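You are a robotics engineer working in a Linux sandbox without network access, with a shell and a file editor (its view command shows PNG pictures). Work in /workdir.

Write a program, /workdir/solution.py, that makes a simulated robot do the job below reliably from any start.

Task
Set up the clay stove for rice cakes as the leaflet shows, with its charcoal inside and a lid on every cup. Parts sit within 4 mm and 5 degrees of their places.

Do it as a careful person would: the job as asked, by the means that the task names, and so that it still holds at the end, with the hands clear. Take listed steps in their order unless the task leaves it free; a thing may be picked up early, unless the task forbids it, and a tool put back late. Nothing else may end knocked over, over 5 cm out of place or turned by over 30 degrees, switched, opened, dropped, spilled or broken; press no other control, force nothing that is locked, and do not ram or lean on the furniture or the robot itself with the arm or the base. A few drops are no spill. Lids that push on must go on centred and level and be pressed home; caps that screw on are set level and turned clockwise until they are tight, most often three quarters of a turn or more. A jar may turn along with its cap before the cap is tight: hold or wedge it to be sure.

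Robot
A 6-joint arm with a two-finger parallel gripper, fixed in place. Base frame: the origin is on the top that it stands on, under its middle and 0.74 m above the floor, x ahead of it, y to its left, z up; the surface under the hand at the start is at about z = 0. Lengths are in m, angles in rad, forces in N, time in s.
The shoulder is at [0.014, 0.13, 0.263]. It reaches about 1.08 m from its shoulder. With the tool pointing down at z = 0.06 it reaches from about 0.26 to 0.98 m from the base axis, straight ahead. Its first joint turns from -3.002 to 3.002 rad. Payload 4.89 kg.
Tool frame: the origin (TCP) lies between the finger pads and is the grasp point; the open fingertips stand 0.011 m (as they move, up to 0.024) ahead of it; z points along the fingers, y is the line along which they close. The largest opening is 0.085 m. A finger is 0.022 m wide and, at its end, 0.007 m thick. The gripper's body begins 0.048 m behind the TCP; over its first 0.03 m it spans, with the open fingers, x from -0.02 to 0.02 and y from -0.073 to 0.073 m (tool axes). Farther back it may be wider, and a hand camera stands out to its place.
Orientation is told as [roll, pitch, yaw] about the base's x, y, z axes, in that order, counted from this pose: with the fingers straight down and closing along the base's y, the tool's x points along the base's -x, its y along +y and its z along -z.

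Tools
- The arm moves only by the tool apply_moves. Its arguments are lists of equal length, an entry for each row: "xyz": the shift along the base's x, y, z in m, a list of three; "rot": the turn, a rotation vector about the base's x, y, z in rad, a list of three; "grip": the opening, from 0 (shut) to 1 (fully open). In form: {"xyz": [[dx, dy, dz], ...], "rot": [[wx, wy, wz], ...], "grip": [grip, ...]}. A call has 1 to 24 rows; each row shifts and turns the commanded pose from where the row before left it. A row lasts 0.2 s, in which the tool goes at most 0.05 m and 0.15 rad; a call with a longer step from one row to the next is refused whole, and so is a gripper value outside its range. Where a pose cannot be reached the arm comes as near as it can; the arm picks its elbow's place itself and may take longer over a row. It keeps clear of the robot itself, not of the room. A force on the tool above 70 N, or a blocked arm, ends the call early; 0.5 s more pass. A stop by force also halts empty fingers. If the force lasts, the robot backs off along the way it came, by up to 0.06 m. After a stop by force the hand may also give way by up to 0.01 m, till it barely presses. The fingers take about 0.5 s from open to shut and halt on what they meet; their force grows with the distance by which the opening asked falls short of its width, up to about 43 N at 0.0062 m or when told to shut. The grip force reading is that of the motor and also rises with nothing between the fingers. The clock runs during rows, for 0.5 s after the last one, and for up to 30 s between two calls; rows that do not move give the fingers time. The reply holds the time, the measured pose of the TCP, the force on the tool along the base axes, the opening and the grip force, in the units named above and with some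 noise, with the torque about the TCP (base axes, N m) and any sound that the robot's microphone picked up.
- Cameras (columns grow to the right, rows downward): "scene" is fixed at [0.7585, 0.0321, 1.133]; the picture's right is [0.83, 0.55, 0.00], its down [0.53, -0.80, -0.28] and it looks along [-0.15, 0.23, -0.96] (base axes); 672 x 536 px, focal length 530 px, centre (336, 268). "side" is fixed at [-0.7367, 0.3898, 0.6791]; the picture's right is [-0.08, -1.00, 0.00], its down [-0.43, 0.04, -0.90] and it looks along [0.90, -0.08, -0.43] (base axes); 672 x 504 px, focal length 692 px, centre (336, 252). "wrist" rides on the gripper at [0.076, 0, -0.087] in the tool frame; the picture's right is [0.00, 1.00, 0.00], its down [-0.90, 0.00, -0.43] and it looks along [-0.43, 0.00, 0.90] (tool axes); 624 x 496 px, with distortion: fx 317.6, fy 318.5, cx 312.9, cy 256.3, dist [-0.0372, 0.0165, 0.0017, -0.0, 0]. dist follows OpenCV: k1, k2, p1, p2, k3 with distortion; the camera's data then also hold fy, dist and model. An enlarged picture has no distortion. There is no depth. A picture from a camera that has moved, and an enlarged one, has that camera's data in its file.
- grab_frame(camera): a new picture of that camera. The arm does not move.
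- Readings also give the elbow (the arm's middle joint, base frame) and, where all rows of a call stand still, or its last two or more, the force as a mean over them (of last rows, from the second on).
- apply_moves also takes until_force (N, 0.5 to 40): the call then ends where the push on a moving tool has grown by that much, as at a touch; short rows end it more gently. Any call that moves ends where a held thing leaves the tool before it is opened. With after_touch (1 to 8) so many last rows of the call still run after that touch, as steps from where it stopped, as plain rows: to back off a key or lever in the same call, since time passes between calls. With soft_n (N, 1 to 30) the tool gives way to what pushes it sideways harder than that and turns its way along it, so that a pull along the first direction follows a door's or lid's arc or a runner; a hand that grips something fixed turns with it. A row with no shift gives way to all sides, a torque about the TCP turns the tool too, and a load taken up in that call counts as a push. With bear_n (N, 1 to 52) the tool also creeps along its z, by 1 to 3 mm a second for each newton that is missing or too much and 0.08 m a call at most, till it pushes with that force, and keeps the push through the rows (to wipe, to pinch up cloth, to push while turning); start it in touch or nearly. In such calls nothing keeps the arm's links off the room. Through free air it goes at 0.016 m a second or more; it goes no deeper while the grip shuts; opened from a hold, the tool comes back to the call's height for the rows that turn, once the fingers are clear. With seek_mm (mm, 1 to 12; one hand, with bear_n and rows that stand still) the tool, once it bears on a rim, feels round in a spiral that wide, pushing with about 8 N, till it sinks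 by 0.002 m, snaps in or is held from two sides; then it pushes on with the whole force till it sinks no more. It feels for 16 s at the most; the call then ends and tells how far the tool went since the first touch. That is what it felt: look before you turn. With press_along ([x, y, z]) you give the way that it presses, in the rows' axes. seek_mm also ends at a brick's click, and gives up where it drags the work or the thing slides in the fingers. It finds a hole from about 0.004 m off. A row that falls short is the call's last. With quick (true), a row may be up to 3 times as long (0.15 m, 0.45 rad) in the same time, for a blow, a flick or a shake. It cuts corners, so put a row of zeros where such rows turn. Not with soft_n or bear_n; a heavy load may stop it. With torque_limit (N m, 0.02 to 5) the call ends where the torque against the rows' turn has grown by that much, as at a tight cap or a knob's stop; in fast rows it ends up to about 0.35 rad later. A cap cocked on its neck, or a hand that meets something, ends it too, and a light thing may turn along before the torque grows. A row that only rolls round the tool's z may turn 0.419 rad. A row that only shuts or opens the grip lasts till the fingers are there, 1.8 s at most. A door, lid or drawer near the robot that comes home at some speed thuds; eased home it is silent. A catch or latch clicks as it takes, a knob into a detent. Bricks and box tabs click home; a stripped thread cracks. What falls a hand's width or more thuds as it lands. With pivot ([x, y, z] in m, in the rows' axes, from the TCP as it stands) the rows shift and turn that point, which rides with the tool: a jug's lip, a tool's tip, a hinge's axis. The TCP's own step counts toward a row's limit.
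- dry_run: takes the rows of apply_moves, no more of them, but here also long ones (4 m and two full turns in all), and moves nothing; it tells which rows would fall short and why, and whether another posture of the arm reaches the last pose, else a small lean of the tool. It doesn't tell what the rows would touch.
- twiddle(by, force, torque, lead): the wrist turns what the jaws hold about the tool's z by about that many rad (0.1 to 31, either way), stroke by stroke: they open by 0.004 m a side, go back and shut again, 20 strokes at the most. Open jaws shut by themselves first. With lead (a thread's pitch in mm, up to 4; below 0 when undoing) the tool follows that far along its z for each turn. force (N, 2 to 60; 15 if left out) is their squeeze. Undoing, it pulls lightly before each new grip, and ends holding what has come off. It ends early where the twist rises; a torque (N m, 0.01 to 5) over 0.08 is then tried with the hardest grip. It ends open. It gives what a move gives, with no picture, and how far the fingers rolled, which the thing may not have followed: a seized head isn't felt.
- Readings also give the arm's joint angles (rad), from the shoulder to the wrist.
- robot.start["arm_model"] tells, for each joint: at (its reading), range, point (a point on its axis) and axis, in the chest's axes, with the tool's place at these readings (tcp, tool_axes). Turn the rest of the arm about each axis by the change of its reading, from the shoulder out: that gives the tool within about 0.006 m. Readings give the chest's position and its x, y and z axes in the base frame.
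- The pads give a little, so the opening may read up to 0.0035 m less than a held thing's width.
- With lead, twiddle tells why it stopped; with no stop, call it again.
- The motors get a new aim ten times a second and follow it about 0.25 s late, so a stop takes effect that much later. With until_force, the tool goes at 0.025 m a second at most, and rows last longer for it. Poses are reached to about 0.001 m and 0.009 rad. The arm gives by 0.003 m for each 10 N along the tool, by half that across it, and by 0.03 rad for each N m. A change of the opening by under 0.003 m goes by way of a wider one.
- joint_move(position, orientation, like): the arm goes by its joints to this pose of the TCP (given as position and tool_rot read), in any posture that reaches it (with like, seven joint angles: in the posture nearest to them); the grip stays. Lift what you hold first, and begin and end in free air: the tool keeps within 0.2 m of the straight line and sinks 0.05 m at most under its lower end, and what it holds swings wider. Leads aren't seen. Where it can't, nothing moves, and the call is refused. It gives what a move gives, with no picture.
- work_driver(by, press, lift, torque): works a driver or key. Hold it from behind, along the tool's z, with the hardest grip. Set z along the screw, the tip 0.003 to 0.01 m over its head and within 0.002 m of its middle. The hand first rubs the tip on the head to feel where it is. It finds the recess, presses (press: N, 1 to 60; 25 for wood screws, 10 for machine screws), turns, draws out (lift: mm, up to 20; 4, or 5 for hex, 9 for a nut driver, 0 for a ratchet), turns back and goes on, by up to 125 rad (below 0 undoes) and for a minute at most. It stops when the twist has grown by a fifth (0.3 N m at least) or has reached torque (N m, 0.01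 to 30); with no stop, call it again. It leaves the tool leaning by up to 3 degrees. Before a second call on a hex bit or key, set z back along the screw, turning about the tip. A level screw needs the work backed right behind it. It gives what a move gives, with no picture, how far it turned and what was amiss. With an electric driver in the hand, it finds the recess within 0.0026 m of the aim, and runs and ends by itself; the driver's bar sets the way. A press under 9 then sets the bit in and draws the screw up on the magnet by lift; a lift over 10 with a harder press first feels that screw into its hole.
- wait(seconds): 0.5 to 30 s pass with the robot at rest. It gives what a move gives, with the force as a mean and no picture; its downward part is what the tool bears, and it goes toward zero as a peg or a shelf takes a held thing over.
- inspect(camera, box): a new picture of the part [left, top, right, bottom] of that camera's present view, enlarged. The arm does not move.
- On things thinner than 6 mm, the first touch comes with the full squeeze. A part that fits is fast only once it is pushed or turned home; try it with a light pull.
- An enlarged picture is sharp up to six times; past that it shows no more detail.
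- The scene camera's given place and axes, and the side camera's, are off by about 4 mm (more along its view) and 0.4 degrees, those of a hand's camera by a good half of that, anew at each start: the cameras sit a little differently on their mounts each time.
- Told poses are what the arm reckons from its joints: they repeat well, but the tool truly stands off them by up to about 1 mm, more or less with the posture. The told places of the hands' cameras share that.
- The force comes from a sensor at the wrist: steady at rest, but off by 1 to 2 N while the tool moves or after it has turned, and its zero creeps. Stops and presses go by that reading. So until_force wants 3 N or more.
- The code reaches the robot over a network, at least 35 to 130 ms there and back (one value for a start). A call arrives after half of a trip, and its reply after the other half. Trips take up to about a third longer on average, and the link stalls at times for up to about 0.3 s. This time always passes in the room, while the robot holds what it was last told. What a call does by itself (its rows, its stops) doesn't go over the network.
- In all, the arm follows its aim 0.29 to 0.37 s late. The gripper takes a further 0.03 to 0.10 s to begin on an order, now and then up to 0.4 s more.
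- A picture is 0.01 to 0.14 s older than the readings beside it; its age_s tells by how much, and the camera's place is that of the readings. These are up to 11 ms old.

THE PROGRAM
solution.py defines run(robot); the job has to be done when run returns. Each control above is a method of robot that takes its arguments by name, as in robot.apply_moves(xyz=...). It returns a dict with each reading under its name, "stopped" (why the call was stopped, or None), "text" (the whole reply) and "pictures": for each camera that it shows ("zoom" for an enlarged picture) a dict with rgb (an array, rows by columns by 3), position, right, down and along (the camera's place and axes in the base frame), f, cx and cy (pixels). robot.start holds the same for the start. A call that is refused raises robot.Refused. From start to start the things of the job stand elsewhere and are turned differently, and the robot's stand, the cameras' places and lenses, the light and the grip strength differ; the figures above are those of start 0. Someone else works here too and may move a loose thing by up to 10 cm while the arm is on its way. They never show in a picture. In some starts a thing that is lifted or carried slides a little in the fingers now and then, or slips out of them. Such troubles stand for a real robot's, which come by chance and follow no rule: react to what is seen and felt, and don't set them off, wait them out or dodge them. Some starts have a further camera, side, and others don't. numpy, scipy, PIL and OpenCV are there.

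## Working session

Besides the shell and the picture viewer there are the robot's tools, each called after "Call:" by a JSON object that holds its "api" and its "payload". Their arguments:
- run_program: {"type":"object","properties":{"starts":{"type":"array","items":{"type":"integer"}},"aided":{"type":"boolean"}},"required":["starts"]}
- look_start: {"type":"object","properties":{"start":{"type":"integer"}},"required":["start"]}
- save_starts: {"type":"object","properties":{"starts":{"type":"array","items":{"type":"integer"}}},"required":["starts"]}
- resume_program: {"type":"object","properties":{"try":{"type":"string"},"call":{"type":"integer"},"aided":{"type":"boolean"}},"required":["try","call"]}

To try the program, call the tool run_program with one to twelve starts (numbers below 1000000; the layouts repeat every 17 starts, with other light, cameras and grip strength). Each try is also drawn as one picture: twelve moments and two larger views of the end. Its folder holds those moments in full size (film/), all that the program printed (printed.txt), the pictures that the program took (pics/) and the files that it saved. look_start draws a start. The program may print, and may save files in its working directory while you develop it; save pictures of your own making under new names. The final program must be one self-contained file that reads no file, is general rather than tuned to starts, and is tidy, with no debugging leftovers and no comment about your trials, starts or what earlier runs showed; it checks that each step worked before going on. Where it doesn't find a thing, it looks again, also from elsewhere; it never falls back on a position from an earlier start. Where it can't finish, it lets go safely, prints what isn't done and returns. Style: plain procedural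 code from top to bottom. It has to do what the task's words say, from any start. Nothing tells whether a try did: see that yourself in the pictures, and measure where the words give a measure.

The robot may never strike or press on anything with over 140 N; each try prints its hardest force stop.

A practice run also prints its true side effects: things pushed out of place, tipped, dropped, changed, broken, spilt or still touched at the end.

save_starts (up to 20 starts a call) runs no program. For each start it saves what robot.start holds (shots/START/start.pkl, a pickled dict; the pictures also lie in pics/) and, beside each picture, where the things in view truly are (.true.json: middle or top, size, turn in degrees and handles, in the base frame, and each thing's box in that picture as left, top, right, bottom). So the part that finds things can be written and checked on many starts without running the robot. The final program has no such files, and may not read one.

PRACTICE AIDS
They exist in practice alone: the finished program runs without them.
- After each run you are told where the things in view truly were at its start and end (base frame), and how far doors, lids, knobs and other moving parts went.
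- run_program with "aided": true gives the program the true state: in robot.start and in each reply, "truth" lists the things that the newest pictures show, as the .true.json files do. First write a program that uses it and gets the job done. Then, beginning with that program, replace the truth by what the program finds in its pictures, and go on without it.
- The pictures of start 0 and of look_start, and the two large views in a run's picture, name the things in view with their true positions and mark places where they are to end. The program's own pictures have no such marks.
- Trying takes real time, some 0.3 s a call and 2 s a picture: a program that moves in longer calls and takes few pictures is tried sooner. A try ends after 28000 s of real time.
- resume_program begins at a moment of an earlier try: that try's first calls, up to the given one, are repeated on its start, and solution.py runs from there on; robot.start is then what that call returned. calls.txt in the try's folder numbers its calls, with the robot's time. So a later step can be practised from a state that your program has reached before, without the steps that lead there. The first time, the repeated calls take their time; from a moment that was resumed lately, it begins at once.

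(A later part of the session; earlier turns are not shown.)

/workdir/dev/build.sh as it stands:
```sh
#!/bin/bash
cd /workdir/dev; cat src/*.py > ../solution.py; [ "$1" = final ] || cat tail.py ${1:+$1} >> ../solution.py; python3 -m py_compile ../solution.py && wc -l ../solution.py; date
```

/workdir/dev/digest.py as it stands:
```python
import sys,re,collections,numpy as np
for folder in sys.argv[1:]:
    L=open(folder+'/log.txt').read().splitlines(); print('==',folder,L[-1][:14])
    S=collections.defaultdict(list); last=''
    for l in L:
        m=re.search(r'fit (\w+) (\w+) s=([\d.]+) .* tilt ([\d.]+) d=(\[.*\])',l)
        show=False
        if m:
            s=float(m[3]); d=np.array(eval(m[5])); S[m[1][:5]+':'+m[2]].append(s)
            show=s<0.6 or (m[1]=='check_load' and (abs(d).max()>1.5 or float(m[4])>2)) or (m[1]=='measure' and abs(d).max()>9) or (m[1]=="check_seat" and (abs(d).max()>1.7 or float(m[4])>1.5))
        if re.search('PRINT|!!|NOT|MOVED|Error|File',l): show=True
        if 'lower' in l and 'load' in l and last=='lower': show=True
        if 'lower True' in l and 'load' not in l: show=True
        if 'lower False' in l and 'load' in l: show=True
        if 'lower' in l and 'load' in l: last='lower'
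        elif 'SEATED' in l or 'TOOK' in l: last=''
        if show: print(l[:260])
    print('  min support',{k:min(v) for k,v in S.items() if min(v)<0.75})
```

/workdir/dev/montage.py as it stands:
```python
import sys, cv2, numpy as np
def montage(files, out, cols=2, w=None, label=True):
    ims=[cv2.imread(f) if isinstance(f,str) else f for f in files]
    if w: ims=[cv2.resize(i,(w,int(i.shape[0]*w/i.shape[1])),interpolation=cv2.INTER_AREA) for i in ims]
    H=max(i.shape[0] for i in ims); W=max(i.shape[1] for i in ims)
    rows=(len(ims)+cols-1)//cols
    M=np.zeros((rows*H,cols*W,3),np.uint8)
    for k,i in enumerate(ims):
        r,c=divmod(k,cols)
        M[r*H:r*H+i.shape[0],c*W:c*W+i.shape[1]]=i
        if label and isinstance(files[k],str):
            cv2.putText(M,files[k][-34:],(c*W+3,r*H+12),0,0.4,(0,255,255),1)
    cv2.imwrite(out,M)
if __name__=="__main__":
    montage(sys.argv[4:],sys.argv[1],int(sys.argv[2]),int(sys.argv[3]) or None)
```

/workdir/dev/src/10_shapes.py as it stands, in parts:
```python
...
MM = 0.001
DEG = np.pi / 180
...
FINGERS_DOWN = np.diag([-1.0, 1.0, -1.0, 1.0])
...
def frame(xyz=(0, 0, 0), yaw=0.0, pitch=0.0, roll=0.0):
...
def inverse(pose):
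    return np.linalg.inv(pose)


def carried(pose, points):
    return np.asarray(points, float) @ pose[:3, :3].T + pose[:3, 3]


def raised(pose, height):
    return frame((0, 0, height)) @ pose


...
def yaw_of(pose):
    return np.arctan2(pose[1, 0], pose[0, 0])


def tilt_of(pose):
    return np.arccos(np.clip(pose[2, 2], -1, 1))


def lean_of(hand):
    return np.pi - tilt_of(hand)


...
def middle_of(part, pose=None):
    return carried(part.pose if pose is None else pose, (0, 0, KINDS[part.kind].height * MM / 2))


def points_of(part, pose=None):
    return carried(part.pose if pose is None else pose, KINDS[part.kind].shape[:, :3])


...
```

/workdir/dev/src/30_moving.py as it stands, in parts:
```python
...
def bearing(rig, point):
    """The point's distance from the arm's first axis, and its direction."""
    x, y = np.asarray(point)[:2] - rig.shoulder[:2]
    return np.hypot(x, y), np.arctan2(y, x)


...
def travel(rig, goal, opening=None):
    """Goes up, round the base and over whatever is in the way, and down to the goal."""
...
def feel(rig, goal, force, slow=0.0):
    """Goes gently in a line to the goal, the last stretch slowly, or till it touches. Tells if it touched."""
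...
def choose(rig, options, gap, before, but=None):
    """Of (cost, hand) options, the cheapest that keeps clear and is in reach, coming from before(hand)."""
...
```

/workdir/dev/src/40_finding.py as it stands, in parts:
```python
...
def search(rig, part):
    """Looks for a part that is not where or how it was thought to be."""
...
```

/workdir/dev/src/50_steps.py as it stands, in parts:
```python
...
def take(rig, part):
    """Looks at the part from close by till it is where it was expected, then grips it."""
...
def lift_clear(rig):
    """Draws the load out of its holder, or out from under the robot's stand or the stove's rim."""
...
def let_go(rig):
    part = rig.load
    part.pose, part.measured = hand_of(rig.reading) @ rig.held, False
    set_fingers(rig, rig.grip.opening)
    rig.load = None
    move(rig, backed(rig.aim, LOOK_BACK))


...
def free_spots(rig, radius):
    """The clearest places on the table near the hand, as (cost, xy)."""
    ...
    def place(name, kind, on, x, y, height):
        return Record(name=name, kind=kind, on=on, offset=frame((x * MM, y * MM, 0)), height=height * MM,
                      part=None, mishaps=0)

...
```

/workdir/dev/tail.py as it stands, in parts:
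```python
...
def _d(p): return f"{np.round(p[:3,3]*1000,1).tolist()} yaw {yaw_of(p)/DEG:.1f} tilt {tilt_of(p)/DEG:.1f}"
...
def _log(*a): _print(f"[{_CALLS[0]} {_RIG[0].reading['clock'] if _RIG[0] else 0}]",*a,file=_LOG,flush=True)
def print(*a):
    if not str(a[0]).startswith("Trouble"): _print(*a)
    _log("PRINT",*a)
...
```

```bash
cd /workdir && python3 dev/digest.py runs/012*; cat > dev/stage.py <<'E'

# ======================= development only: lay parts gently on their sides, to practise standing them up
_STAGE=dict(charcoal=1,door=1,cup=1,lid=2); _install=install; _places=make_places; _ug=usual_grasps; _fg=fallen_grasps
def make_places(): p=_places(); return p[:6]+p[10:12]
def _lay(rig,part,want):
    global usual_grasps,fallen_grasps
    def slant(h): return lean_of(inverse(part.pose)@h)/DEG
    if part.kind!="door":
        usual_grasps=lambda p:[(0,h) for c,h in _ug(p) if slant(h)>36 and want<100]
        fallen_grasps=lambda p:[(-slant(h)/3,h) for c,h in _fg(p) if slant(h)<62]
    try: take(rig,part)
    finally: usual_grasps,fallen_grasps=_ug,_fg
    lift_clear(rig); options=[]; spots=free_spots(rig,0.05)
    for turn,tip in product(range(-180,180,30),range(-72,73,3)):
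        hand=frame((0,0,0),yaw_of(rig.aim@FINGERS_DOWN)+turn*DEG,tip*DEG)@FINGERS_DOWN; pose=hand@rig.held
        foot=np.append(middle_of(part,pose)[:2],points_of(part,pose)[:,2].min())
        options+=[(c+20*abs(tilt_of(pose)-want*DEG)+abs(turn)/120,frame(np.append(xy,0)-foot)@hand) for c,xy in spots]
    hand=choose(rig,options,rig.grip.opening,lambda h:raised(h,0.025)); travel(rig,raised(hand,0.025)); feel(rig,raised(hand,-0.004),4,slow=0.008); let_go(rig)
    _log("PRINT LAID",part.kind,_d(part.pose)); part.pose=frame(middle_of(part)*[1,1,0]); search(rig,part)
def install(rig,place):
    if place.part is None and _STAGE.get(place.kind):
        _STAGE[place.kind]-=1
        place.part=min([p for p in rig.parts if p.kind==place.kind and not p.used],key=lambda p:bearing(rig,p.pose[:3,3])[0]); place.part.used=True
        _lay(rig,place.part,dict(charcoal=88,door=60,cup=125,lid=90 if _STAGE["lid"] else 120)[place.kind])
    _install(rig,place)
E
cd dev; ./build.sh stage.py
```

```text
== runs/012_start20 [366 519.0] cp
[73 118.3]   fit measure CHARCOAL s=0.97 [389.0, 194.9, -0.2] yaw 0.0 tilt 0.0 d=[-16.0, -8.1, -0.2]
[117 187.0]   lower True [524.4, 228.4, 85.7] ypr [90.4, -7.5, -0.5] load at [524.9, 231.3, 11.7] yaw -179.5 tilt 0.2 F[0.1, 0.0, 0.7] gap 0.03 ff 31.3
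[333 482.1]   fit check_load LID s=0.87 [458.2, 343.7, 164.6] yaw -0.1 tilt 0.2 d=[1.6, 0.3, 0.7]
[366 519.0] PRINT The stove is set up.
  min support {}
== runs/012_start21 [382 557.0] cp
[118 187.1]   lower True [287.5, 354.3, 33.2] ypr [75.9, -0.2, -0.0]  F[0.2, 0.0, 0.9] gap 0.0422 ff 0.6
[118 187.1] PRINT Trouble with the cup plate: the fingers met something on their way to the plate.
[129 203.9]   fit measure PLATE s=0.18 [264.0, 379.8, 0.2] yaw 23.2 tilt 0.0 d=[11.9, 17.2, 0.2]
[382 557.0] PRINT The stove is set up.
  min support {'measu:PLATE': 0.18}
== runs/012_start23 [382 522.4] cp
[122 183.0]   fit check_seat DOOR_SEAT s=1.00 [518.5, 212.9, 11.6] yaw 0.7 tilt 1.7 d=[-0.6, 2.0, -0.4]
[292 410.5] PRINT Trouble with lid 4: the lid has been moved.
[292 410.5]   fit measure LID s=0.00 [812.7, 467.6, 0.3] yaw 0.0 tilt 0.0 d=[0.1, -0.1, 0.3]
[363 506.0]   fit check_seat DOOR_SEAT s=1.00 [518.6, 212.7, 11.9] yaw 0.6 tilt 1.6 d=[-0.8, 1.7, -0.1]
[382 522.4] PRINT The stove is set up.
  min support {'measu:LID': 0.0}
== runs/012_start24 [370 502.6] cp
[116 166.5]   fit measure PLATE s=0.14 [226.4, 377.1, 0.4] yaw 6.8 tilt 0.0 d=[6.2, -11.3, 0.4]
[370 502.6] PRINT The stove is set up.
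  min support {'measu:PLATE': 0.14}
== runs/012_start25 [366 484.2] cp
[111 159.7]   lower True [524.4, 215.5, 125.4] ypr [92.2, -7.4, -0.5] load at [524.6, 216.9, 51.7] yaw -177.8 tilt 0.1 F[-0.2, -0.6, 1.1] gap 0.03 ff 42.7
[115 163.5]   lower True [524.7, 216.3, 125.3] ypr [92.2, -7.4, -0.5] load at [524.9, 217.7, 51.6] yaw -177.8 tilt 0.0 F[0.1, 0.3, 0.9] gap 0.03 ff 43.1
[119 170.3]   lower True [524.9, 214.7, 85.2] ypr [92.2, -7.4, -0.5] load at [525.1, 216.2, 11.5] yaw -177.8 tilt 0.1 F[0.2, -0.3, 0.9] gap 0.03 ff 42.2
[165 230.5]   fit check_load CUP s=0.95 [522.0, 280.2, 151.5] yaw 30.0 tilt 0.3 d=[0.0, 0.1, -2.8]
[233 322.2]   fit check_load CUP s=0.96 [450.5, 325.7, 150.7] yaw -0.0 tilt 1.6 d=[-1.9, -1.1, -3.2]
[347 468.6]   fit check_seat DOOR_SEAT s=1.00 [524.8, 218.0, 11.8] yaw 2.2 tilt 1.6 d=[0.0, 0.0, -0.2]
[366 484.2] PRINT The stove is set up.
  min support {}
== runs/012_start26 [383 506.9] cp
[127 188.3]   lower True [533.5, 166.9, 124.9] ypr [86.4, -7.6, -0.3] load at [533.6, 169.5, 51.8] yaw -3.6 tilt 0.2 F[0.0, -0.3, 0.3] gap 0.03 ff 20.5
[131 192.2]   lower True [533.4, 167.5, 124.9] ypr [86.4, -7.6, -0.3] load at [533.4, 170.1, 51.8] yaw -3.6 tilt 0.2 F[0.3, 0.0, 1.2] gap 0.03 ff 20.9
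[135 198.7]   lower True [533.4, 165.8, 84.4] ypr [86.9, -7.6, -0.3] load at [533.3, 168.4, 11.3] yaw -3.1 tilt 0.2 F[-0.1, -0.5, 0.6] gap 0.03 ff 21.0
[383 506.9] PRINT The stove is set up.
  min support {}
1622 ../solution.py
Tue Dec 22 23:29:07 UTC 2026
```

Call:
{"api": "run_program", "payload": {"starts": [3,8,12], "aided": true}}

```text
start 3: the program ran to its end; ended at 660 s after 387 calls; force stops 0; side effects: none; picture: runs/013_start3/film.png
truly, at the start (base frame, m): clay stove middle [0.524, 0.349, 0.07], turned 0.0 degrees; fire grate middle [0.126, 0.225, 0.012], turned -33.0 degrees; charcoal briquette middle [0.329, 0.158, 0.023], turned -36.0 degrees; cup plate middle [0.235, 0.38, 0.006], turned 11.0 degrees; clay cup middle [0.709, 0.173, 0.012], turned -8.0 degrees; clay lid middle [0.708, 0.377, 0.016], turned -3.0 degrees; clay cup middle [0.805, 0.18, 0.012], turned 50.0 degrees; clay lid middle [0.81, 0.375, 0.016], turned 25.0 degrees; clay cup middle [0.951, 0.193, 0.012], turned 60.0 degrees; clay lid middle [0.9, 0.375, 0.016], turned 50.0 degrees; clay cup middle [0.697, 0.268, 0.012], turned 117.0 degrees; clay lid middle [0.699, 0.468, 0.016], turned 75.0 degrees; clay cup middle [0.802, 0.282, 0.012], turned 161.0 degrees; clay lid middle [0.81, 0.49, 0.016], turned 95.0 degrees; clay cup middle [0.923, 0.285, 0.012], turned -171.0 degrees; clay lid middle [0.921, 0.491, 0.016], turned 146.0 degrees
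truly, at the end (base frame, m): clay stove middle [0.524, 0.349, 0.07], turned 0.0 degrees; fire grate middle [0.525, 0.364, 0.062], turned -30.0 degrees; charcoal briquette middle [0.525, 0.365, 0.083], turned -85.0 degrees; cup plate middle [0.525, 0.364, 0.131], turned 0.0 degrees; clay cup middle [0.525, 0.364, 0.134], turned -26.0 degrees; clay lid middle [0.527, 0.364, 0.156], turned -54.0 degrees; clay cup middle [0.805, 0.18, 0.012], turned 50.0 degrees; clay lid middle [0.81, 0.375, 0.016], turned 25.0 degrees; clay cup middle [0.951, 0.193, 0.012], turned 60.0 degrees; clay lid middle [0.9, 0.375, 0.016], turned 50.0 degrees; clay cup middle [0.525, 0.292, 0.134], turned 137.0 degrees; clay lid middle [0.525, 0.293, 0.156], turned 72.0 degrees; clay cup middle [0.802, 0.282, 0.012], turned 161.0 degrees; clay lid middle [0.81, 0.49, 0.016], turned 95.0 degrees; clay cup middle [0.923, 0.285, 0.012], turned -171.0 degrees; clay lid middle [0.921, 0.491, 0.016], turned 146.0 degrees
The stove is set up.

start 8: the program ran to its end; ended at 709 s after 414 calls; force stops 0; side effects: none; picture: runs/013_start8/film.png
truly, at the start (base frame, m): clay stove middle [0.52, 0.334, 0.07], turned 2.0 degrees; fire grate middle [0.099, 0.274, 0.012], turned -36.0 degrees; charcoal briquette middle [0.355, 0.201, 0.023], turned -11.0 degrees; cup plate middle [0.265, 0.361, 0.006], turned 2.0 degrees; clay cup middle [0.659, 0.143, 0.012], turned -2.0 degrees; clay lid middle [0.717, 0.374, 0.016], turned 2.0 degrees; clay cup middle [0.743, 0.093, 0.012], turned 26.0 degrees; clay lid middle [0.81, 0.375, 0.016], turned 25.0 degrees; clay cup middle [0.926, 0.169, 0.012], turned 72.0 degrees; clay lid middle [0.9, 0.375, 0.016], turned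 50.0 degrees; clay cup middle [0.712, 0.27, 0.012], turned 126.0 degrees; clay lid middle [0.723, 0.467, 0.016], turned 71.0 degrees; clay cup middle [0.808, 0.225, 0.012], turned -180.0 degrees; clay lid middle [0.81, 0.465, 0.016], turned 100.0 degrees; clay cup middle [0.926, 0.273, 0.012], turned -143.0 degrees; clay lid middle [0.901, 0.554, 0.016], turned 140.0 degrees
truly, at the end (base frame, m): clay stove middle [0.52, 0.334, 0.07], turned 2.0 degrees; fire grate middle [0.52, 0.35, 0.062], turned -28.0 degrees; charcoal briquette middle [0.52, 0.35, 0.083], turned -8.0 degrees; cup plate middle [0.52, 0.35, 0.131], turned 2.0 degrees; clay cup middle [0.52, 0.35, 0.134], turned -16.0 degrees; clay lid middle [0.521, 0.349, 0.156], turned 173.0 degrees; clay cup middle [0.522, 0.278, 0.134], turned 56.0 degrees; clay lid middle [0.81, 0.375, 0.016], turned 25.0 degrees; clay cup middle [0.926, 0.169, 0.012], turned 72.0 degrees; clay lid middle [0.9, 0.375, 0.016], turned 50.0 degrees; clay cup middle [0.712, 0.27, 0.012], turned 126.0 degrees; clay lid middle [0.523, 0.278, 0.156], turned -6.0 degrees; clay cup middle [0.808, 0.225, 0.012], turned -180.0 degrees; clay lid middle [0.81, 0.465, 0.016], turned 100.0 degrees; clay cup middle [0.926, 0.273, 0.012], turned -143.0 degrees; clay lid middle [0.901, 0.554, 0.016], turned 140.0 degrees
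The stove is set up.

start 12: the program ran to its end; ended at 102 s after 59 calls; force stops 0; side effects: none; picture: runs/013_start12/film.png
truly, at the start (base frame, m): clay stove middle [0.541, 0.279, 0.07], turned 1.0 degrees; fire grate middle [0.108, 0.282, 0.012], turned -17.0 degrees; charcoal briquette middle [0.235, 0.187, 0.023], turned -19.0 degrees; cup plate middle [0.268, 0.368, 0.006], turned -10.0 degrees; clay cup middle [0.71, 0.113, 0.012], turned -6.0 degrees; clay lid middle [0.719, 0.38, 0.016], turned -1.0 degrees; clay cup middle [0.814, 0.196, 0.012], turned 19.0 degrees; clay lid middle [0.81, 0.375, 0.016], turned 25.0 degrees; clay cup middle [0.909, 0.102, 0.012], turned 55.0 degrees; clay lid middle [0.9, 0.375, 0.016], turned 50.0 degrees; clay cup middle [0.711, 0.234, 0.012], turned 99.0 degrees; clay lid middle [0.669, 0.47, 0.016], turned 74.0 degrees; clay cup middle [0.812, 0.283, 0.012], turned 164.0 degrees; clay lid middle [0.793, 0.471, 0.016], turned 79.0 degrees; clay cup middle [0.909, 0.247, 0.012], turned -141.0 degrees; clay lid middle [0.897, 0.473, 0.016], turned 113.0 degrees
truly, at the end (base frame, m): clay stove middle [0.528, 0.2, 0.07], turned 1.0 degrees; fire grate middle [0.108, 0.282, 0.012], turned -17.0 degrees; charcoal briquette middle [0.235, 0.187, 0.023], turned -19.0 degrees; cup plate middle [0.268, 0.368, 0.006], turned -10.0 degrees; clay cup middle [0.71, 0.113, 0.012], turned -6.0 degrees; clay lid middle [0.719, 0.38, 0.016], turned -1.0 degrees; clay cup middle [0.814, 0.196, 0.012], turned 19.0 degrees; clay lid middle [0.81, 0.375, 0.016], turned 25.0 degrees; clay cup middle [0.909, 0.102, 0.012], turned 55.0 degrees; clay lid middle [0.9, 0.375, 0.016], turned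 50.0 degrees; clay cup middle [0.711, 0.234, 0.012], turned 99.0 degrees; clay lid middle [0.669, 0.47, 0.016], turned 74.0 degrees; clay cup middle [0.812, 0.283, 0.012], turned 164.0 degrees; clay lid middle [0.793, 0.471, 0.016], turned 79.0 degrees; clay cup middle [0.909, 0.247, 0.012], turned -141.0 degrees; clay lid middle [0.897, 0.473, 0.016], turned 113.0 degrees
Stopping: the stove's mouth is not to be made out.
Not in place: the grate, the charcoal, the door, the cup plate, cup 1, cup 2, lid 1, lid 2.
```

```bash
cd /workdir && cut -c1-200 runs/013_start12/log.txt | tail -14; tail -28 runs/013_start12/calls.txt | cut -c1-150; for s in 20 25 26 24; do grep -E "MOUTH|DOOR|door" -A1 runs/012_start$s/log.txt | grep -E "MOUTH|check_load DOOR|held|door|check_seat DOOR" | cut -c1-170; done
```

```text
[33 55.4]   fit calibrate PLATE s=0.95 [269.4, 367.3, -0.8] yaw -10.2 tilt 0.3 d=[0.8, -4.8, -0.8]
[33 55.4]   fit calibrate PLATE s=0.94 [269.7, 370.4, -0.8] yaw -10.2 tilt 0.4 d=[1.0, -1.7, -0.8]
[33 55.4]   fit calibrate PLATE s=0.94 [267.4, 370.7, -0.4] yaw -10.2 tilt 0.3 d=[-1.2, -1.3, -0.4]
[33 55.4]   fit calibrate PLATE s=0.95 [265.7, 369.9, -0.7] yaw -10.2 tilt 0.3 d=[-2.9, -2.1, -0.7]
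[33 55.4] calib [-0.14  1.22  0.  ] [ 1.99 -0.87 -1.37  3.58 -8.81  7.26]
[40 70.0]   fit measure_stove STOVE_RIM s=0.76 [540.9, 295.1, -0.8] yaw 0.1 tilt 0.0 d=[-2.1, -0.9, -0.8]
[43 73.8]   fit measure_mouth STOVE_MOUTH s=0.08 [542.3, 293.9, 0.0] yaw 0.4 tilt 0.0 d=[1.4, -1.1, 0.0]
[46 77.4]   fit measure_mouth STOVE_MOUTH s=0.06 [544.3, 297.4, 0.0] yaw 71.0 tilt 0.0 d=[3.4, 2.3, 0.0]
[50 84.2]   fit measure_mouth STOVE_MOUTH s=0.05 [538.4, 290.2, 0.0] yaw -73.0 tilt 0.0 d=[-2.5, -4.9, 0.0]
[54 91.2]   fit measure_mouth STOVE_MOUTH s=0.00 [540.9, 295.1, 0.0] yaw 144.1 tilt 0.0 d=[0.0, 0.0, 0.0]
[57 94.7]   fit measure_mouth STOVE_MOUTH s=0.00 [540.9, 295.1, 0.0] yaw -143.9 tilt 0.0 d=[0.0, 0.0, 0.0]
[57 94.7] PRINT Stopping: the stove's mouth is not to be made out.
[59 102.1] PRINT Not in place: the grate, the charcoal, the door, the cup plate, cup 1, cup 2, lid 1, lid 2.
[59 102.1] cpu 16
32 55.4 s apply_moves
33 55.5 s inspect
34 56.3 s dry_run
35 61.8 s apply_moves
36 64.7 s apply_moves
37 64.8 s inspect
38 64.9 s dry_run
39 70.0 s apply_moves
40 70.1 s inspect
41 71.3 s dry_run
42 73.8 s apply_moves
43 73.9 s inspect
44 74.3 s dry_run
45 77.4 s apply_moves
46 77.4 s inspect
47 77.8 s dry_run
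48 78.9 s apply_moves
49 84.2 s apply_moves
50 84.2 s inspect
51 84.6 s dry_run
52 90.1 s apply_moves
53 91.2 s apply_moves
54 91.2 s inspect
55 91.6 s dry_run
56 94.7 s apply_moves
57 94.7 s inspect
58 97.2 s apply_moves
59 102.1 s apply_moves
[21 26.9] [('grate', 120, 230), ('charcoal', 327, 164), ('door', 480, 128), ('plate', 228, 380), ('cup', 696, 269), ('cup', 801, 284), ('cup', 948, 197), ('cup', 708, 176
[43 79.2]   fit measure_mouth STOVE_MOUTH s=0.98 [523.3, 365.6, 0.0] yaw 0.7 tilt 0.0 d=[-0.6, 0.3, 0.0]
[92 144.9]   fit measure_mouth STOVE_MOUTH s=0.97 [523.5, 365.2, 0.0] yaw 0.6 tilt 0.0 d=[-0.4, -0.1, 0.0]
[104 162.7] TOOK door  [478.6, 131.3, 80.8] ypr [-70.9, -6.9, -0.0] F[-0.2, -0.5, -0.4] gap 0.03 ff 31.8
[111 176.9]   fit check_load DOOR s=1.00 [524.9, 231.0, 70.1] yaw -179.6 tilt 0.7 d=[0.1, -0.3, -0.5]
[111 176.9]   held [-6.7, 0.0, -73.7] yaw 90.1 tilt 7.3 F[-0.1, 1.5, -2.5] gap 0.03 ff 31.3
[115 181.1]   fit check_load DOOR s=1.00 [524.5, 232.2, 64.0] yaw -179.5 tilt 0.4 d=[-0.1, -0.0, -0.0]
[115 181.1]   held [-6.8, 0.2, -73.7] yaw 90.1 tilt 7.4 F[0.1, 0.3, -1.2] gap 0.03 ff 32.0
[120 189.8]   fit check_seat DOOR_SEAT s=1.00 [524.4, 232.7, 11.9] yaw 0.5 tilt 1.3 d=[-1.0, 1.0, -0.1]
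[120 189.8] SEATED the door [-1.0, 1.0, -0.1] yaw -0.1 tilt 1.3
[347 501.8]   fit check_seat DOOR_SEAT s=1.00 [524.3, 233.0, 11.9] yaw 0.5 tilt 1.3 d=[-1.3, 0.5, -0.1]
[347 501.8] SEATED the door [-1.3, 0.5, -0.1] yaw -0.1 tilt 1.3
[23 27.0] [('grate', 99, 281), ('charcoal', 357, 206), ('door', 480, 86), ('plate', 264, 368), ('cup', 717, 272), ('cup', 663, 146), ('cup', 747, 95), ('cup', 813, 227), 
[45 78.1]   fit measure_mouth STOVE_MOUTH s=0.95 [519.8, 350.3, 0.0] yaw 2.1 tilt 0.0 d=[0.1, -0.1, 0.0]
[89 132.7]   fit measure_mouth STOVE_MOUTH s=0.95 [519.8, 350.7, 0.0] yaw 2.1 tilt 0.0 d=[0.1, 0.3, 0.0]
[101 147.7] TOOK door  [478.3, 84.8, 80.8] ypr [59.4, -7.0, -0.0] F[-0.5, -0.4, 1.2] gap 0.03 ff 42.8
[105 153.0]   fit check_load DOOR s=1.00 [523.7, 217.6, 69.5] yaw -177.7 tilt 0.5 d=[-0.9, -0.3, -0.4]
[105 153.0]   held [-8.1, 0.4, -73.3] yaw 90.0 tilt 7.4 F[0.1, -0.6, -2.0] gap 0.03 ff 42.8
[109 157.0]   fit check_load DOOR s=1.00 [524.6, 217.2, 64.1] yaw -177.8 tilt 0.1 d=[0.0, -0.0, 0.0]
[109 157.0]   held [-8.1, 0.4, -73.3] yaw 90.0 tilt 7.4 F[-0.7, -0.3, -1.3] gap 0.03 ff 42.5
[113 160.8]   fit check_load DOOR s=1.00 [524.6, 217.3, 63.8] yaw -177.8 tilt 0.1 d=[-0.0, 0.0, -0.0]
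[113 160.8]   held [-8.1, 0.4, -73.3] yaw 90.0 tilt 7.4 F[0.0, 0.4, -1.4] gap 0.03 ff 43.1
[117 164.6]   fit check_load DOOR s=0.99 [524.9, 217.8, 63.7] yaw -177.8 tilt 0.1 d=[0.0, 0.0, 0.0]
[117 164.6]   held [-8.0, 0.4, -73.3] yaw 90.0 tilt 7.3 F[0.6, 0.2, -0.5] gap 0.03 ff 42.6
[122 172.9]   fit check_seat DOOR_SEAT s=1.00 [524.8, 217.5, 11.9] yaw 2.2 tilt 1.2 d=[0.1, 0.7, -0.1]
[122 172.9] SEATED the door [0.1, 0.7, -0.1] yaw 0.1 tilt 1.2
[347 468.6]   fit check_seat DOOR_SEAT s=1.00 [524.8, 218.0, 11.8] yaw 2.2 tilt 1.6 d=[0.0, 0.0, -0.2]
[347 468.6] SEATED the door [0.0, 0.0, -0.2] yaw 0.0 tilt 1.6
[23 27.6] [('grate', 111, 194), ('charcoal', 309, 83), ('door', 441, 92), ('plate', 231, 377), ('cup', 723, 284), ('cup', 810, 284), ('cup', 645, 92), ('cup', 780, 197), 
[45 78.1]   fit measure_mouth STOVE_MOUTH s=0.97 [541.4, 302.3, 0.0] yaw -3.5 tilt 0.0 d=[0.2, -0.3, 0.0]
[105 160.7]   fit measure_mouth STOVE_MOUTH s=0.97 [541.3, 302.5, 0.0] yaw -3.5 tilt 0.0 d=[0.1, -0.2, 0.0]
[117 176.6] TOOK door  [437.4, 94.1, 80.8] ypr [81.3, -7.0, -0.0] F[0.1, 0.1, -0.3] gap 0.03 ff 20.8
[121 181.5]   fit check_load DOOR s=0.97 [532.5, 168.3, 69.2] yaw -3.7 tilt 0.4 d=[-0.4, -0.5, -0.6]
[121 181.5]   held [-7.2, 0.5, -72.9] yaw -90.0 tilt 7.4 F[-0.3, -0.6, -0.8] gap 0.03 ff 20.9
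[125 185.5]   fit check_load DOOR s=0.99 [532.9, 169.4, 64.3] yaw -3.6 tilt 0.2 d=[0.0, -0.0, 0.0]
[125 185.5]   held [-7.2, 0.4, -72.8] yaw -90.0 tilt 7.5 F[0.3, 0.3, -1.2] gap 0.03 ff 20.9
[129 189.4]   fit check_load DOOR s=0.98 [533.3, 169.7, 63.7] yaw -3.6 tilt 0.2 d=[-0.1, 0.0, 0.0]
[129 189.4]   held [-7.2, 0.5, -72.8] yaw -90.0 tilt 7.5 F[0.6, -0.7, -1.2] gap 0.03 ff 20.2
[133 193.3]   fit check_load DOOR s=1.00 [533.1, 170.5, 63.9] yaw -3.7 tilt 0.2 d=[-0.1, 0.1, 0.0]
[133 193.3]   held [-7.1, 0.6, -72.8] yaw -90.0 tilt 7.4 F[0.0, 0.0, -1.2] gap 0.03 ff 20.3
[138 201.4]   fit check_seat DOOR_SEAT s=1.00 [533.3, 169.7, 12.0] yaw -3.2 tilt 1.1 d=[0.5, 0.5, -0.0]
[138 201.4] SEATED the door [0.4, 0.5, -0.0] yaw 0.4 tilt 1.1
[364 491.2]   fit check_seat DOOR_SEAT s=1.00 [533.1, 170.0, 12.0] yaw -3.2 tilt 1.2 d=[0.2, 0.4, 0.0]
[364 491.2] SEATED the door [0.1, 0.4, 0.0] yaw 0.5 tilt 1.2
[21 25.3] [('grate', 120, 227), ('charcoal', 267, 218), ('door', 363, 128), ('plate', 219, 386), ('cup', 705, 284), ('cup', 798, 275), ('cup', 861, 101), ('cup', 927, 287
[43 77.7]   fit measure_mouth STOVE_MOUTH s=0.96 [533.4, 268.1, 0.0] yaw 0.4 tilt 0.0 d=[-0.9, -0.2, 0.0]
[91 134.5]   fit measure_mouth STOVE_MOUTH s=0.95 [533.5, 268.3, 0.0] yaw 0.4 tilt 0.0 d=[-0.8, -0.0, 0.0]
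[103 149.1] TOOK door  [363.7, 127.4, 80.8] ypr [86.0, -7.0, -0.1] F[-0.4, 0.2, 0.1] gap 0.0301 ff 29.1
[107 154.3]   fit check_load DOOR s=1.00 [533.5, 133.6, 70.0] yaw 0.9 tilt 0.6 d=[-0.6, -0.7, -0.4]
[107 154.3]   held [-8.0, 0.6, -73.8] yaw -89.7 tilt 7.6 F[-0.7, 0.0, -0.7] gap 0.0301 ff 29.4
[112 162.1]   fit check_seat DOOR_SEAT s=1.00 [533.9, 135.3, 11.5] yaw 0.3 tilt 1.4 d=[-1.5, 0.7, -0.5]
[112 162.1] SEATED the door [-1.5, 0.8, -0.5] yaw -0.1 tilt 1.4
[351 486.7]   fit check_seat DOOR_SEAT s=1.00 [533.9, 135.5, 11.8] yaw 0.3 tilt 1.3 d=[-1.4, 0.8, -0.2]
[351 486.7] SEATED the door [-1.4, 0.8, -0.2] yaw -0.2 tilt 1.3
```

View /workdir/runs/013_start12/film.png

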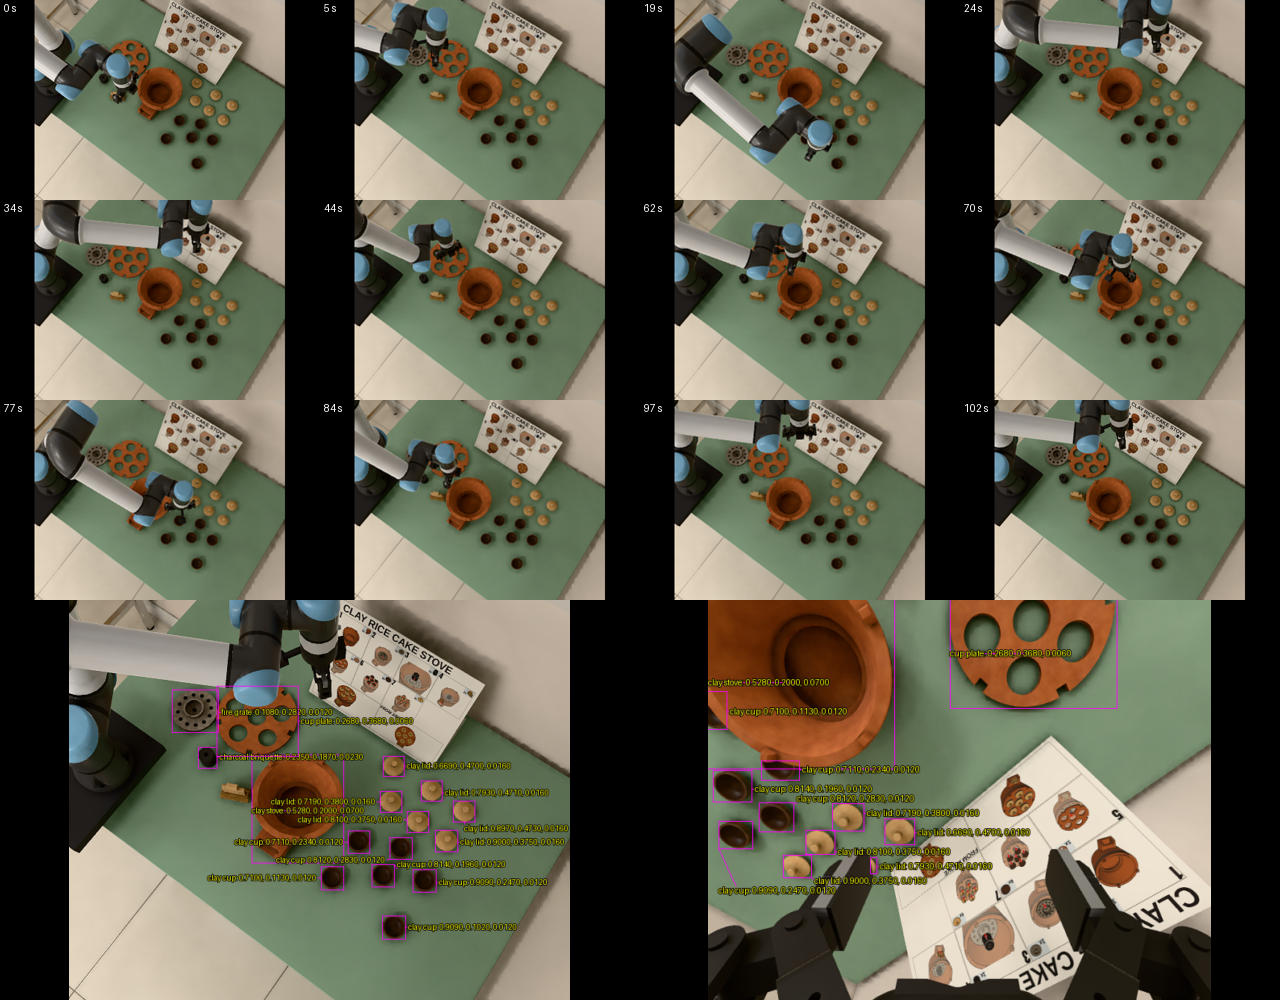

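```bash
cd /workdir/dev && grep -n '"door"' src_v1/50_steps.py | head; grep -n "^DOOR" -A1 src_v1/10_shapes.py; cat > t8.py <<'E'
from vt import *
import re
for folder in sorted(glob.glob('/workdir/runs/01[0123]_*')+glob.glob('/workdir/runs/009_*')):
    L=open(folder+'/log.txt').read().splitlines(); mouth=None; out=[]; on=False
    for l in L:
        m=re.search(r'measure_mouth \w+ s=[\d.]+ (\[.*?\]) yaw (\S+)',l)
        if m: mouth=frame(np.array(eval(m[1]))*MM,float(m[2])*DEG)
        if 'check_load' in l: on='DOOR' in l
        if 'SEATED' in l: on=False
        m=re.search(r'load at (\[.*?\]) yaw (\S+) tilt (\S+) F(\[.*?\])',l)
        if m and on: out.append(f"{np.round(carried(inverse(mouth),np.array(eval(m[1]))*MM)*1000,1)}{m[4]}")
    print(folder[-11:],*out)
for s in (3,8):
    calls=pickle.load(open(f'/workdir/runs/013_start{s}/calls.pkl','rb')); last=None
    for i,(n,k,r) in enumerate(calls):
        for t in r.get('truth') or []:
            if 'shutter' in str(t) and str({a:b for a,b in t.items() if 'box' not in a})!=last: last=str({a:b for a,b in t.items() if 'box' not in a}); print(i,last[:260])
E
python3 t8.py | cut -c1-300
```

```text
21:    elif part.kind == "door":
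145:    if rig.load.kind == "door":
155:    pose, backing = fit(view, DOOR_IN_SLOT if part.kind == "door" else kind.shape, target,
156:                        spans_of(5, 4, 2 if part.kind == "door" else 6, 6 if kind.ways else 0))
214:    install(rig, next_part(rig, "door"), measure_mouth(rig) @ frame((0, -0.1339, 0.012)))
154:DOOR_LEAF = block((-31, -3.5, 0), (31, 3.5, 46), 0.6)
155:DOOR_TAB = block((-15, -6, 46), (15, 6, 66.3), 2.4, crease=False)
156:DOOR = np.vstack([DOOR_LEAF[(abs(DOOR_LEAF[:, 0]) > 16 * MM) | (DOOR_LEAF[:, 2] < 40 * MM)],
157-                  DOOR_TAB[DOOR_TAB[:, 2] > 49 * MM]])
158:DOOR_IN_HOLDER = np.vstack([DOOR[DOOR[:, 2] > 16 * MM], block((-40, -20, -8), (40, 20, 0), 0.7, crease=False)])
159:DOOR_IN_SLOT = DOOR[DOOR[:, 2] > 40 * MM]
160-PLATE = np.vstack([
/009_start1 [   0.6 -134.4   11.7][0.3, 0.0, 0.0]
/009_start2 [   0.5 -133.    11.8][1.6, -0.4, 0.0]
/009_start3 [   0.7 -134.6   51.2][0.2, -0.1, 0.9] [   0.  -133.6   11.5][-0.1, 0.2, 2.2]
/009_start4 [   0.3 -133.4   25.4][0.0, 0.7, -0.7] [  -0.2 -134.8   51.8][-0.1, -0.8, 0.5] [   0.7 -133.    11.5][0.2, -0.1, 0.2]
/009_start6 [   0.1 -134.    11.5][0.2, 0.2, 2.1]
/009_start9 [   0.4 -133.9   11.5][0.6, 0.7, -0.1]
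010_start10 [   0.5 -133.8   11.8][0.0, -0.1, 0.8]
010_start11 [  -0.3 -133.8   11.7][0.4, 0.1, 0.1]
010_start12 [   0.5 -134.2   11.7][-0.6, -0.4, 0.2]
010_start13 [   0.3 -134.    11.4][-0.3, -0.6, 0.4]
010_start14 [  -0.  -133.9   11.6][0.1, -0.3, 0.6]
010_start15 [   0.4 -133.4   51.6][-0.4, -0.2, 1.0] [   0.2 -133.9   11.7][0.1, 0.3, 0.2]
010_start16 [  -0.3 -133.5   51.5][-0.3, -0.3, 0.2] [   0.5 -134.    11.6][0.1, 0.1, 0.4]
010_start17 [  -0.1 -134.1   11.5][0.0, 0.2, 0.4]
010_start18 [   0.5 -134.2   11.6][-0.1, -0.1, 0.4]
/010_start5 [   0.7 -134.1   11.5][-0.7, -0.5, 0.3]
/010_start7 [   0.5 -134.3   11.6][0.9, -0.1, 0.6]
/010_start8 [   0.4 -134.2   11.6][0.4, -0.2, 0.9]
011_start19 [   0.2 -133.7   11.5][-0.3, -0.4, 0.3]
011_start20
011_start21
011_start22 [  -0.4 -134.    11.5][0.5, -0.3, -0.5]
012_start20 [   0.4 -133.1   51.6][0.3, -0.2, 0.8] [  -0.  -133.9   11.7][0.1, 0.0, 0.7]
012_start21 [   0.3 -133.4   11.5][-1.1, 0.6, 0.9]
012_start23 [  -0.3 -133.4   11.6][0.0, 0.6, 0.6]
012_start24 [  -0.3 -134.3   11.3][0.4, 0.3, 0.4]
012_start25 [   0.5 -133.2   51.5][0.2, -0.2, 0.4] [  -0.1 -133.9   51.7][-0.2, -0.6, 1.1] [   0.2 -133.1   51.6][0.1, 0.3, 0.9] [   0.4 -134.6   11.5][0.2, -0.3, 0.9]
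012_start26 [   0.9 -133.2   51.6][0.4, -0.2, 0.5] [   0.4 -133.2   51.8][0.0, -0.3, 0.3] [   0.2 -132.6   51.8][0.3, 0.0, 1.2] [   0.2 -134.3   11.3][-0.1, -0.5, 0.6]
013_start12
/013_start3 [  -0.6 -133.7   11.9][-0.2, 0.0, 0.6]
/013_start8 [   1.  -132.8   50.9][-0.4, -1.3, -0.1] [   0.5 -133.7   11.5][0.2, -0.3, 0.7]
```

```bash
cd /workdir; for s in 3 8; do grep -E "PRINT|ANY|anyhow|TOOK|PARK|!!|NOT|cpu" runs/013_start$s/log.txt | sed 's/ F\[.*//; s/ d=.*//' | cut -c1-150; done; python3 dev/montage.py /tmp/m.png 2 900 runs/013_start{3,8}/*anyhow*
```

```text
[55 88.8] TOOK grate  [126.4, 228.8, 32.7] ypr [77.3, 17.0, -0.0]
[74 115.9] TOOK charcoal  [335.7, 160.5, 43.8] ypr [19.9, 36.9, -0.1]
[81 130.6] PRINT LAID charcoal [614.8, 21.2, 21.9] yaw -65.0 tilt 88.2
[93 149.3]   ANY [600.0, 5.0, 0.0] 0.03 [0.94, 0.94, 0.95, 0.51, 0.53, 0.95, 0.53, 0.51, 0.5, 0.5, 0.51, 0.53, 0.51, 0.51]
[93 149.3]   fit anyhow CHARCOAL s=0.95 [618.4, 14.3, 21.6] yaw -69.8 tilt 90.3
[99 170.2] TOOK charcoal FALLEN [609.1, 10.9, 28.0] ypr [17.8, 59.7, -2.9]
[106 184.6] PARKED [561.3, 4.2, 83.2] ypr [17.9, -30.0, 0.0]
[114 195.2] TOOK charcoal  [593.8, 14.9, 42.2] ypr [-2.0, -0.0, 0.0]
[134 222.2] TOOK door  [478.6, 130.7, 80.8] ypr [-71.0, -7.0, -0.0]
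[140 234.4] PRINT LAID door [548.8, 41.4, 3.1] yaw 19.1 tilt 61.6
[152 254.4]   ANY [555.0, 20.0, 0.0] 0.03 [0.96, 0.96, 0.96, 0.73, 0.96, 0.9, 0.96, 0.96, 0.96, 0.73, 0.84, 0.56, 0.77, 0.54]
[152 254.4]   fit anyhow DOOR s=0.96 [547.9, 45.8, 4.8] yaw 19.2 tilt 88.4
[163 282.1] TOOK door  [571.1, -21.3, 24.6] ypr [-71.3, 58.4, -0.6]
[182 313.9] TOOK plate  [270.3, 375.5, 25.5] ypr [82.7, 0.0, 0.0]
[200 342.0] TOOK cup FALLEN [708.6, 163.1, 24.8] ypr [-89.9, 60.1, 0.2]
[208 357.8] PRINT LAID cup [702.8, 74.9, 36.1] yaw -0.0 tilt 114.2
[221 378.8]   ANY [699.0, 23.0, 0.0] 0.03 [0.99, 0.99, 0.99, 0.99, 0.99, 0.99, 0.99, 0.99, 0.99, 0.99, 0.99, 0.99, 0.99, 0.99]
[221 378.8]   fit anyhow CUP s=0.99 [696.8, 21.3, 0.1] yaw -130.0 tilt 0.7
[229 395.8] TOOK cup  [697.2, 21.5, 34.7] ypr [0.0, 0.0, 0.1]
[245 417.4] TOOK cup  [697.2, 277.5, 34.7] ypr [20.0, 0.0, 0.0]
[261 438.5] TOOK lid  [709.7, 388.7, 41.0] ypr [80.1, 37.0, -0.0]
[268 452.4] PRINT LAID lid [669.1, 173.3, 28.7] yaw -10.0 tilt 91.2
[280 472.3]   ANY [672.0, 152.0, 0.0] 0.03 [0.66, 0.66, 0.66, 0.62, 0.67, 0.65, 0.64, 0.63, 0.67, 0.64, 0.66, 0.61, 0.65, 0.6]
[280 472.3]   fit anyhow LID s=0.67 [673.5, 156.6, 26.4] yaw 9.5 tilt 134.1
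[286 492.2] TOOK lid FALLEN [664.1, 146.0, 28.9] ypr [49.4, -50.1, -0.1]
[294 507.7] PARKED [705.5, 204.4, 48.6] ypr [49.5, 59.9, 0.0]
[302 517.5] TOOK lid  [666.7, 160.0, 39.9] ypr [12.4, -0.0, -0.0]
[319 541.3] TOOK lid FALLEN [702.0, 458.7, 20.9] ypr [-69.9, 60.0, 0.1]
[327 557.8] PRINT LAID lid [310.9, 396.4, 30.6] yaw 27.4 tilt 111.1
[341 581.4]   ANY [312.0, 410.0, 0.0] 0.03 [0.68, 0.69, 0.64, 0.68, 0.65, 0.66, 0.66, 0.68, 0.67, 0.68, 0.65, 0.66, 0.67, 0.66]
[341 581.4]   fit anyhow LID s=0.69 [313.5, 399.9, 25.9] yaw -37.4 tilt 133.1
[347 600.0] TOOK lid FALLEN [307.0, 415.1, 26.7] ypr [111.5, 61.1, -2.4]
[355 616.3] PARKED [326.4, 360.0, 59.6] ypr [111.3, -49.9, 0.1]
[363 626.7] TOOK lid  [304.8, 408.5, 39.9] ypr [59.7, -0.0, 0.1]
[387 659.5] PRINT The stove is set up.
[387 659.5] cpu 84
[55 95.6] TOOK grate  [99.4, 274.6, 31.6] ypr [84.1, 6.0, -0.1]
[81 135.2] TOOK charcoal  [361.1, 197.7, 43.8] ypr [-20.0, 37.0, -0.0]
[88 150.7] PRINT LAID charcoal [38.8, 330.2, 20.8] yaw 64.8 tilt 88.1
[105 174.6]   ANY [15.0, 332.0, 0.0] 0.03 [0.94, 0.94, 0.93, 0.94, 0.94, 0.94, 0.52, 0.95, 0.53, 0.51, 0.49, 0.93, 0.49, 0.51]
[105 174.6]   fit anyhow CHARCOAL s=0.95 [-3.5, 343.5, 22.3] yaw 70.7 tilt 90.0
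[111 193.9] TOOK charcoal FALLEN [5.7, 341.2, 28.9] ypr [165.7, 59.9, 5.7]
[118 208.5] PARKED [52.2, 328.8, 83.1] ypr [165.7, -30.0, 0.0]
[126 220.3] TOOK charcoal  [18.3, 337.5, 42.2] ypr [96.0, 0.1, -0.0]
[148 252.0] TOOK door  [477.6, 83.9, 80.8] ypr [59.5, -7.0, -0.0]
[154 263.9] PRINT LAID door [615.6, -11.0, 6.7] yaw 149.5 tilt 60.9
[168 285.0]   ANY [615.0, 17.0, 0.0] 0.03 [0.88, 0.88, 0.88, 0.73, 0.74, 0.7, 0.88, 0.73, 0.88, 0.46, 0.73, 0.88, 0.47, 0.47]
[168 285.0]   fit anyhow DOOR s=0.88 [614.0, -13.6, 4.4] yaw 149.5 tilt 88.5
[177 307.6] TOOK door  [649.6, 45.9, 27.4] ypr [59.5, 46.6, -0.0]
[200 339.5] TOOK plate  [299.3, 350.9, 25.5] ypr [73.9, -0.0, -0.0]
[218 369.7] TOOK cup FALLEN [653.4, 134.5, 24.8] ypr [-120.0, 59.9, -0.0]
[226 385.8] PRINT LAID cup [624.3, 4.2, 35.9] yaw -43.0 tilt 113.4
[240 409.6]   ANY [591.0, -40.0, 0.0] 0.03 [0.98, 0.98, 0.98, 0.98, 0.98, 0.98, 0.98, 0.98, 0.98, 0.98, 0.98, 0.98, 0.98, 0.98]
[240 409.6]   fit anyhow CUP s=0.98 [589.6, -41.3, -0.0] yaw 140.0 tilt 0.5
[248 427.4] TOOK cup  [590.1, -41.3, 34.7] ypr [0.0, 0.0, -0.0]
[264 449.6] TOOK cup  [743.0, 92.4, 34.7] ypr [10.0, -0.1, -0.0]
[280 471.7] TOOK lid  [727.2, 370.0, 41.0] ypr [-20.1, 37.0, -0.1]
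[287 486.2] PRINT LAID lid [680.5, 80.2, 27.8] yaw 72.5 tilt 91.0
[299 505.6]   ANY [654.0, 104.0, 0.0] 0.03 [0.65, 0.64, 0.65, 0.66, 0.66, 0.66, 0.63, 0.65, 0.66, 0.65, 0.65, 0.64, 0.63, 0.65]
[299 505.6]   fit anyhow LID s=0.66 [656.7, 109.2, 25.1] yaw 89.2 tilt 133.1
[307 532.4] TOOK lid FALLEN [647.7, 95.3, 26.1] ypr [-123.1, 61.1, -3.4]
[315 548.4] PARKED [657.7, 128.3, 65.1] ypr [-123.0, -44.9, -0.0]
[325 563.2] TOOK lid  [631.7, 88.4, 39.9] ypr [4.8, 0.0, -0.0]
[346 591.3] TOOK lid FALLEN [725.8, 456.3, 20.9] ypr [-69.9, 60.0, 0.1]
[354 607.8] PRINT LAID lid [663.5, 71.3, 29.8] yaw -2.4 tilt 111.3
[368 631.6]   ANY [663.0, 86.0, 0.0] 0.03 [0.69, 0.7, 0.68, 0.68, 0.7, 0.68, 0.68, 0.68, 0.69, 0.7, 0.69, 0.68, 0.68, 0.66]
[368 631.6]   fit anyhow LID s=0.70 [658.4, 78.8, 25.6] yaw -53.1 tilt 133.5
[374 650.4] TOOK lid FALLEN [664.9, 94.7, 26.4] ypr [68.1, 61.5, 1.2]
[382 666.2] PARKED [646.0, 39.5, 64.6] ypr [68.1, -45.0, -0.1]
[390 677.1] TOOK lid  [661.2, 84.5, 39.9] ypr [4.0, -0.0, 0.0]
[414 709.0] PRINT The stove is set up.
[414 709.0] cpu 87
```

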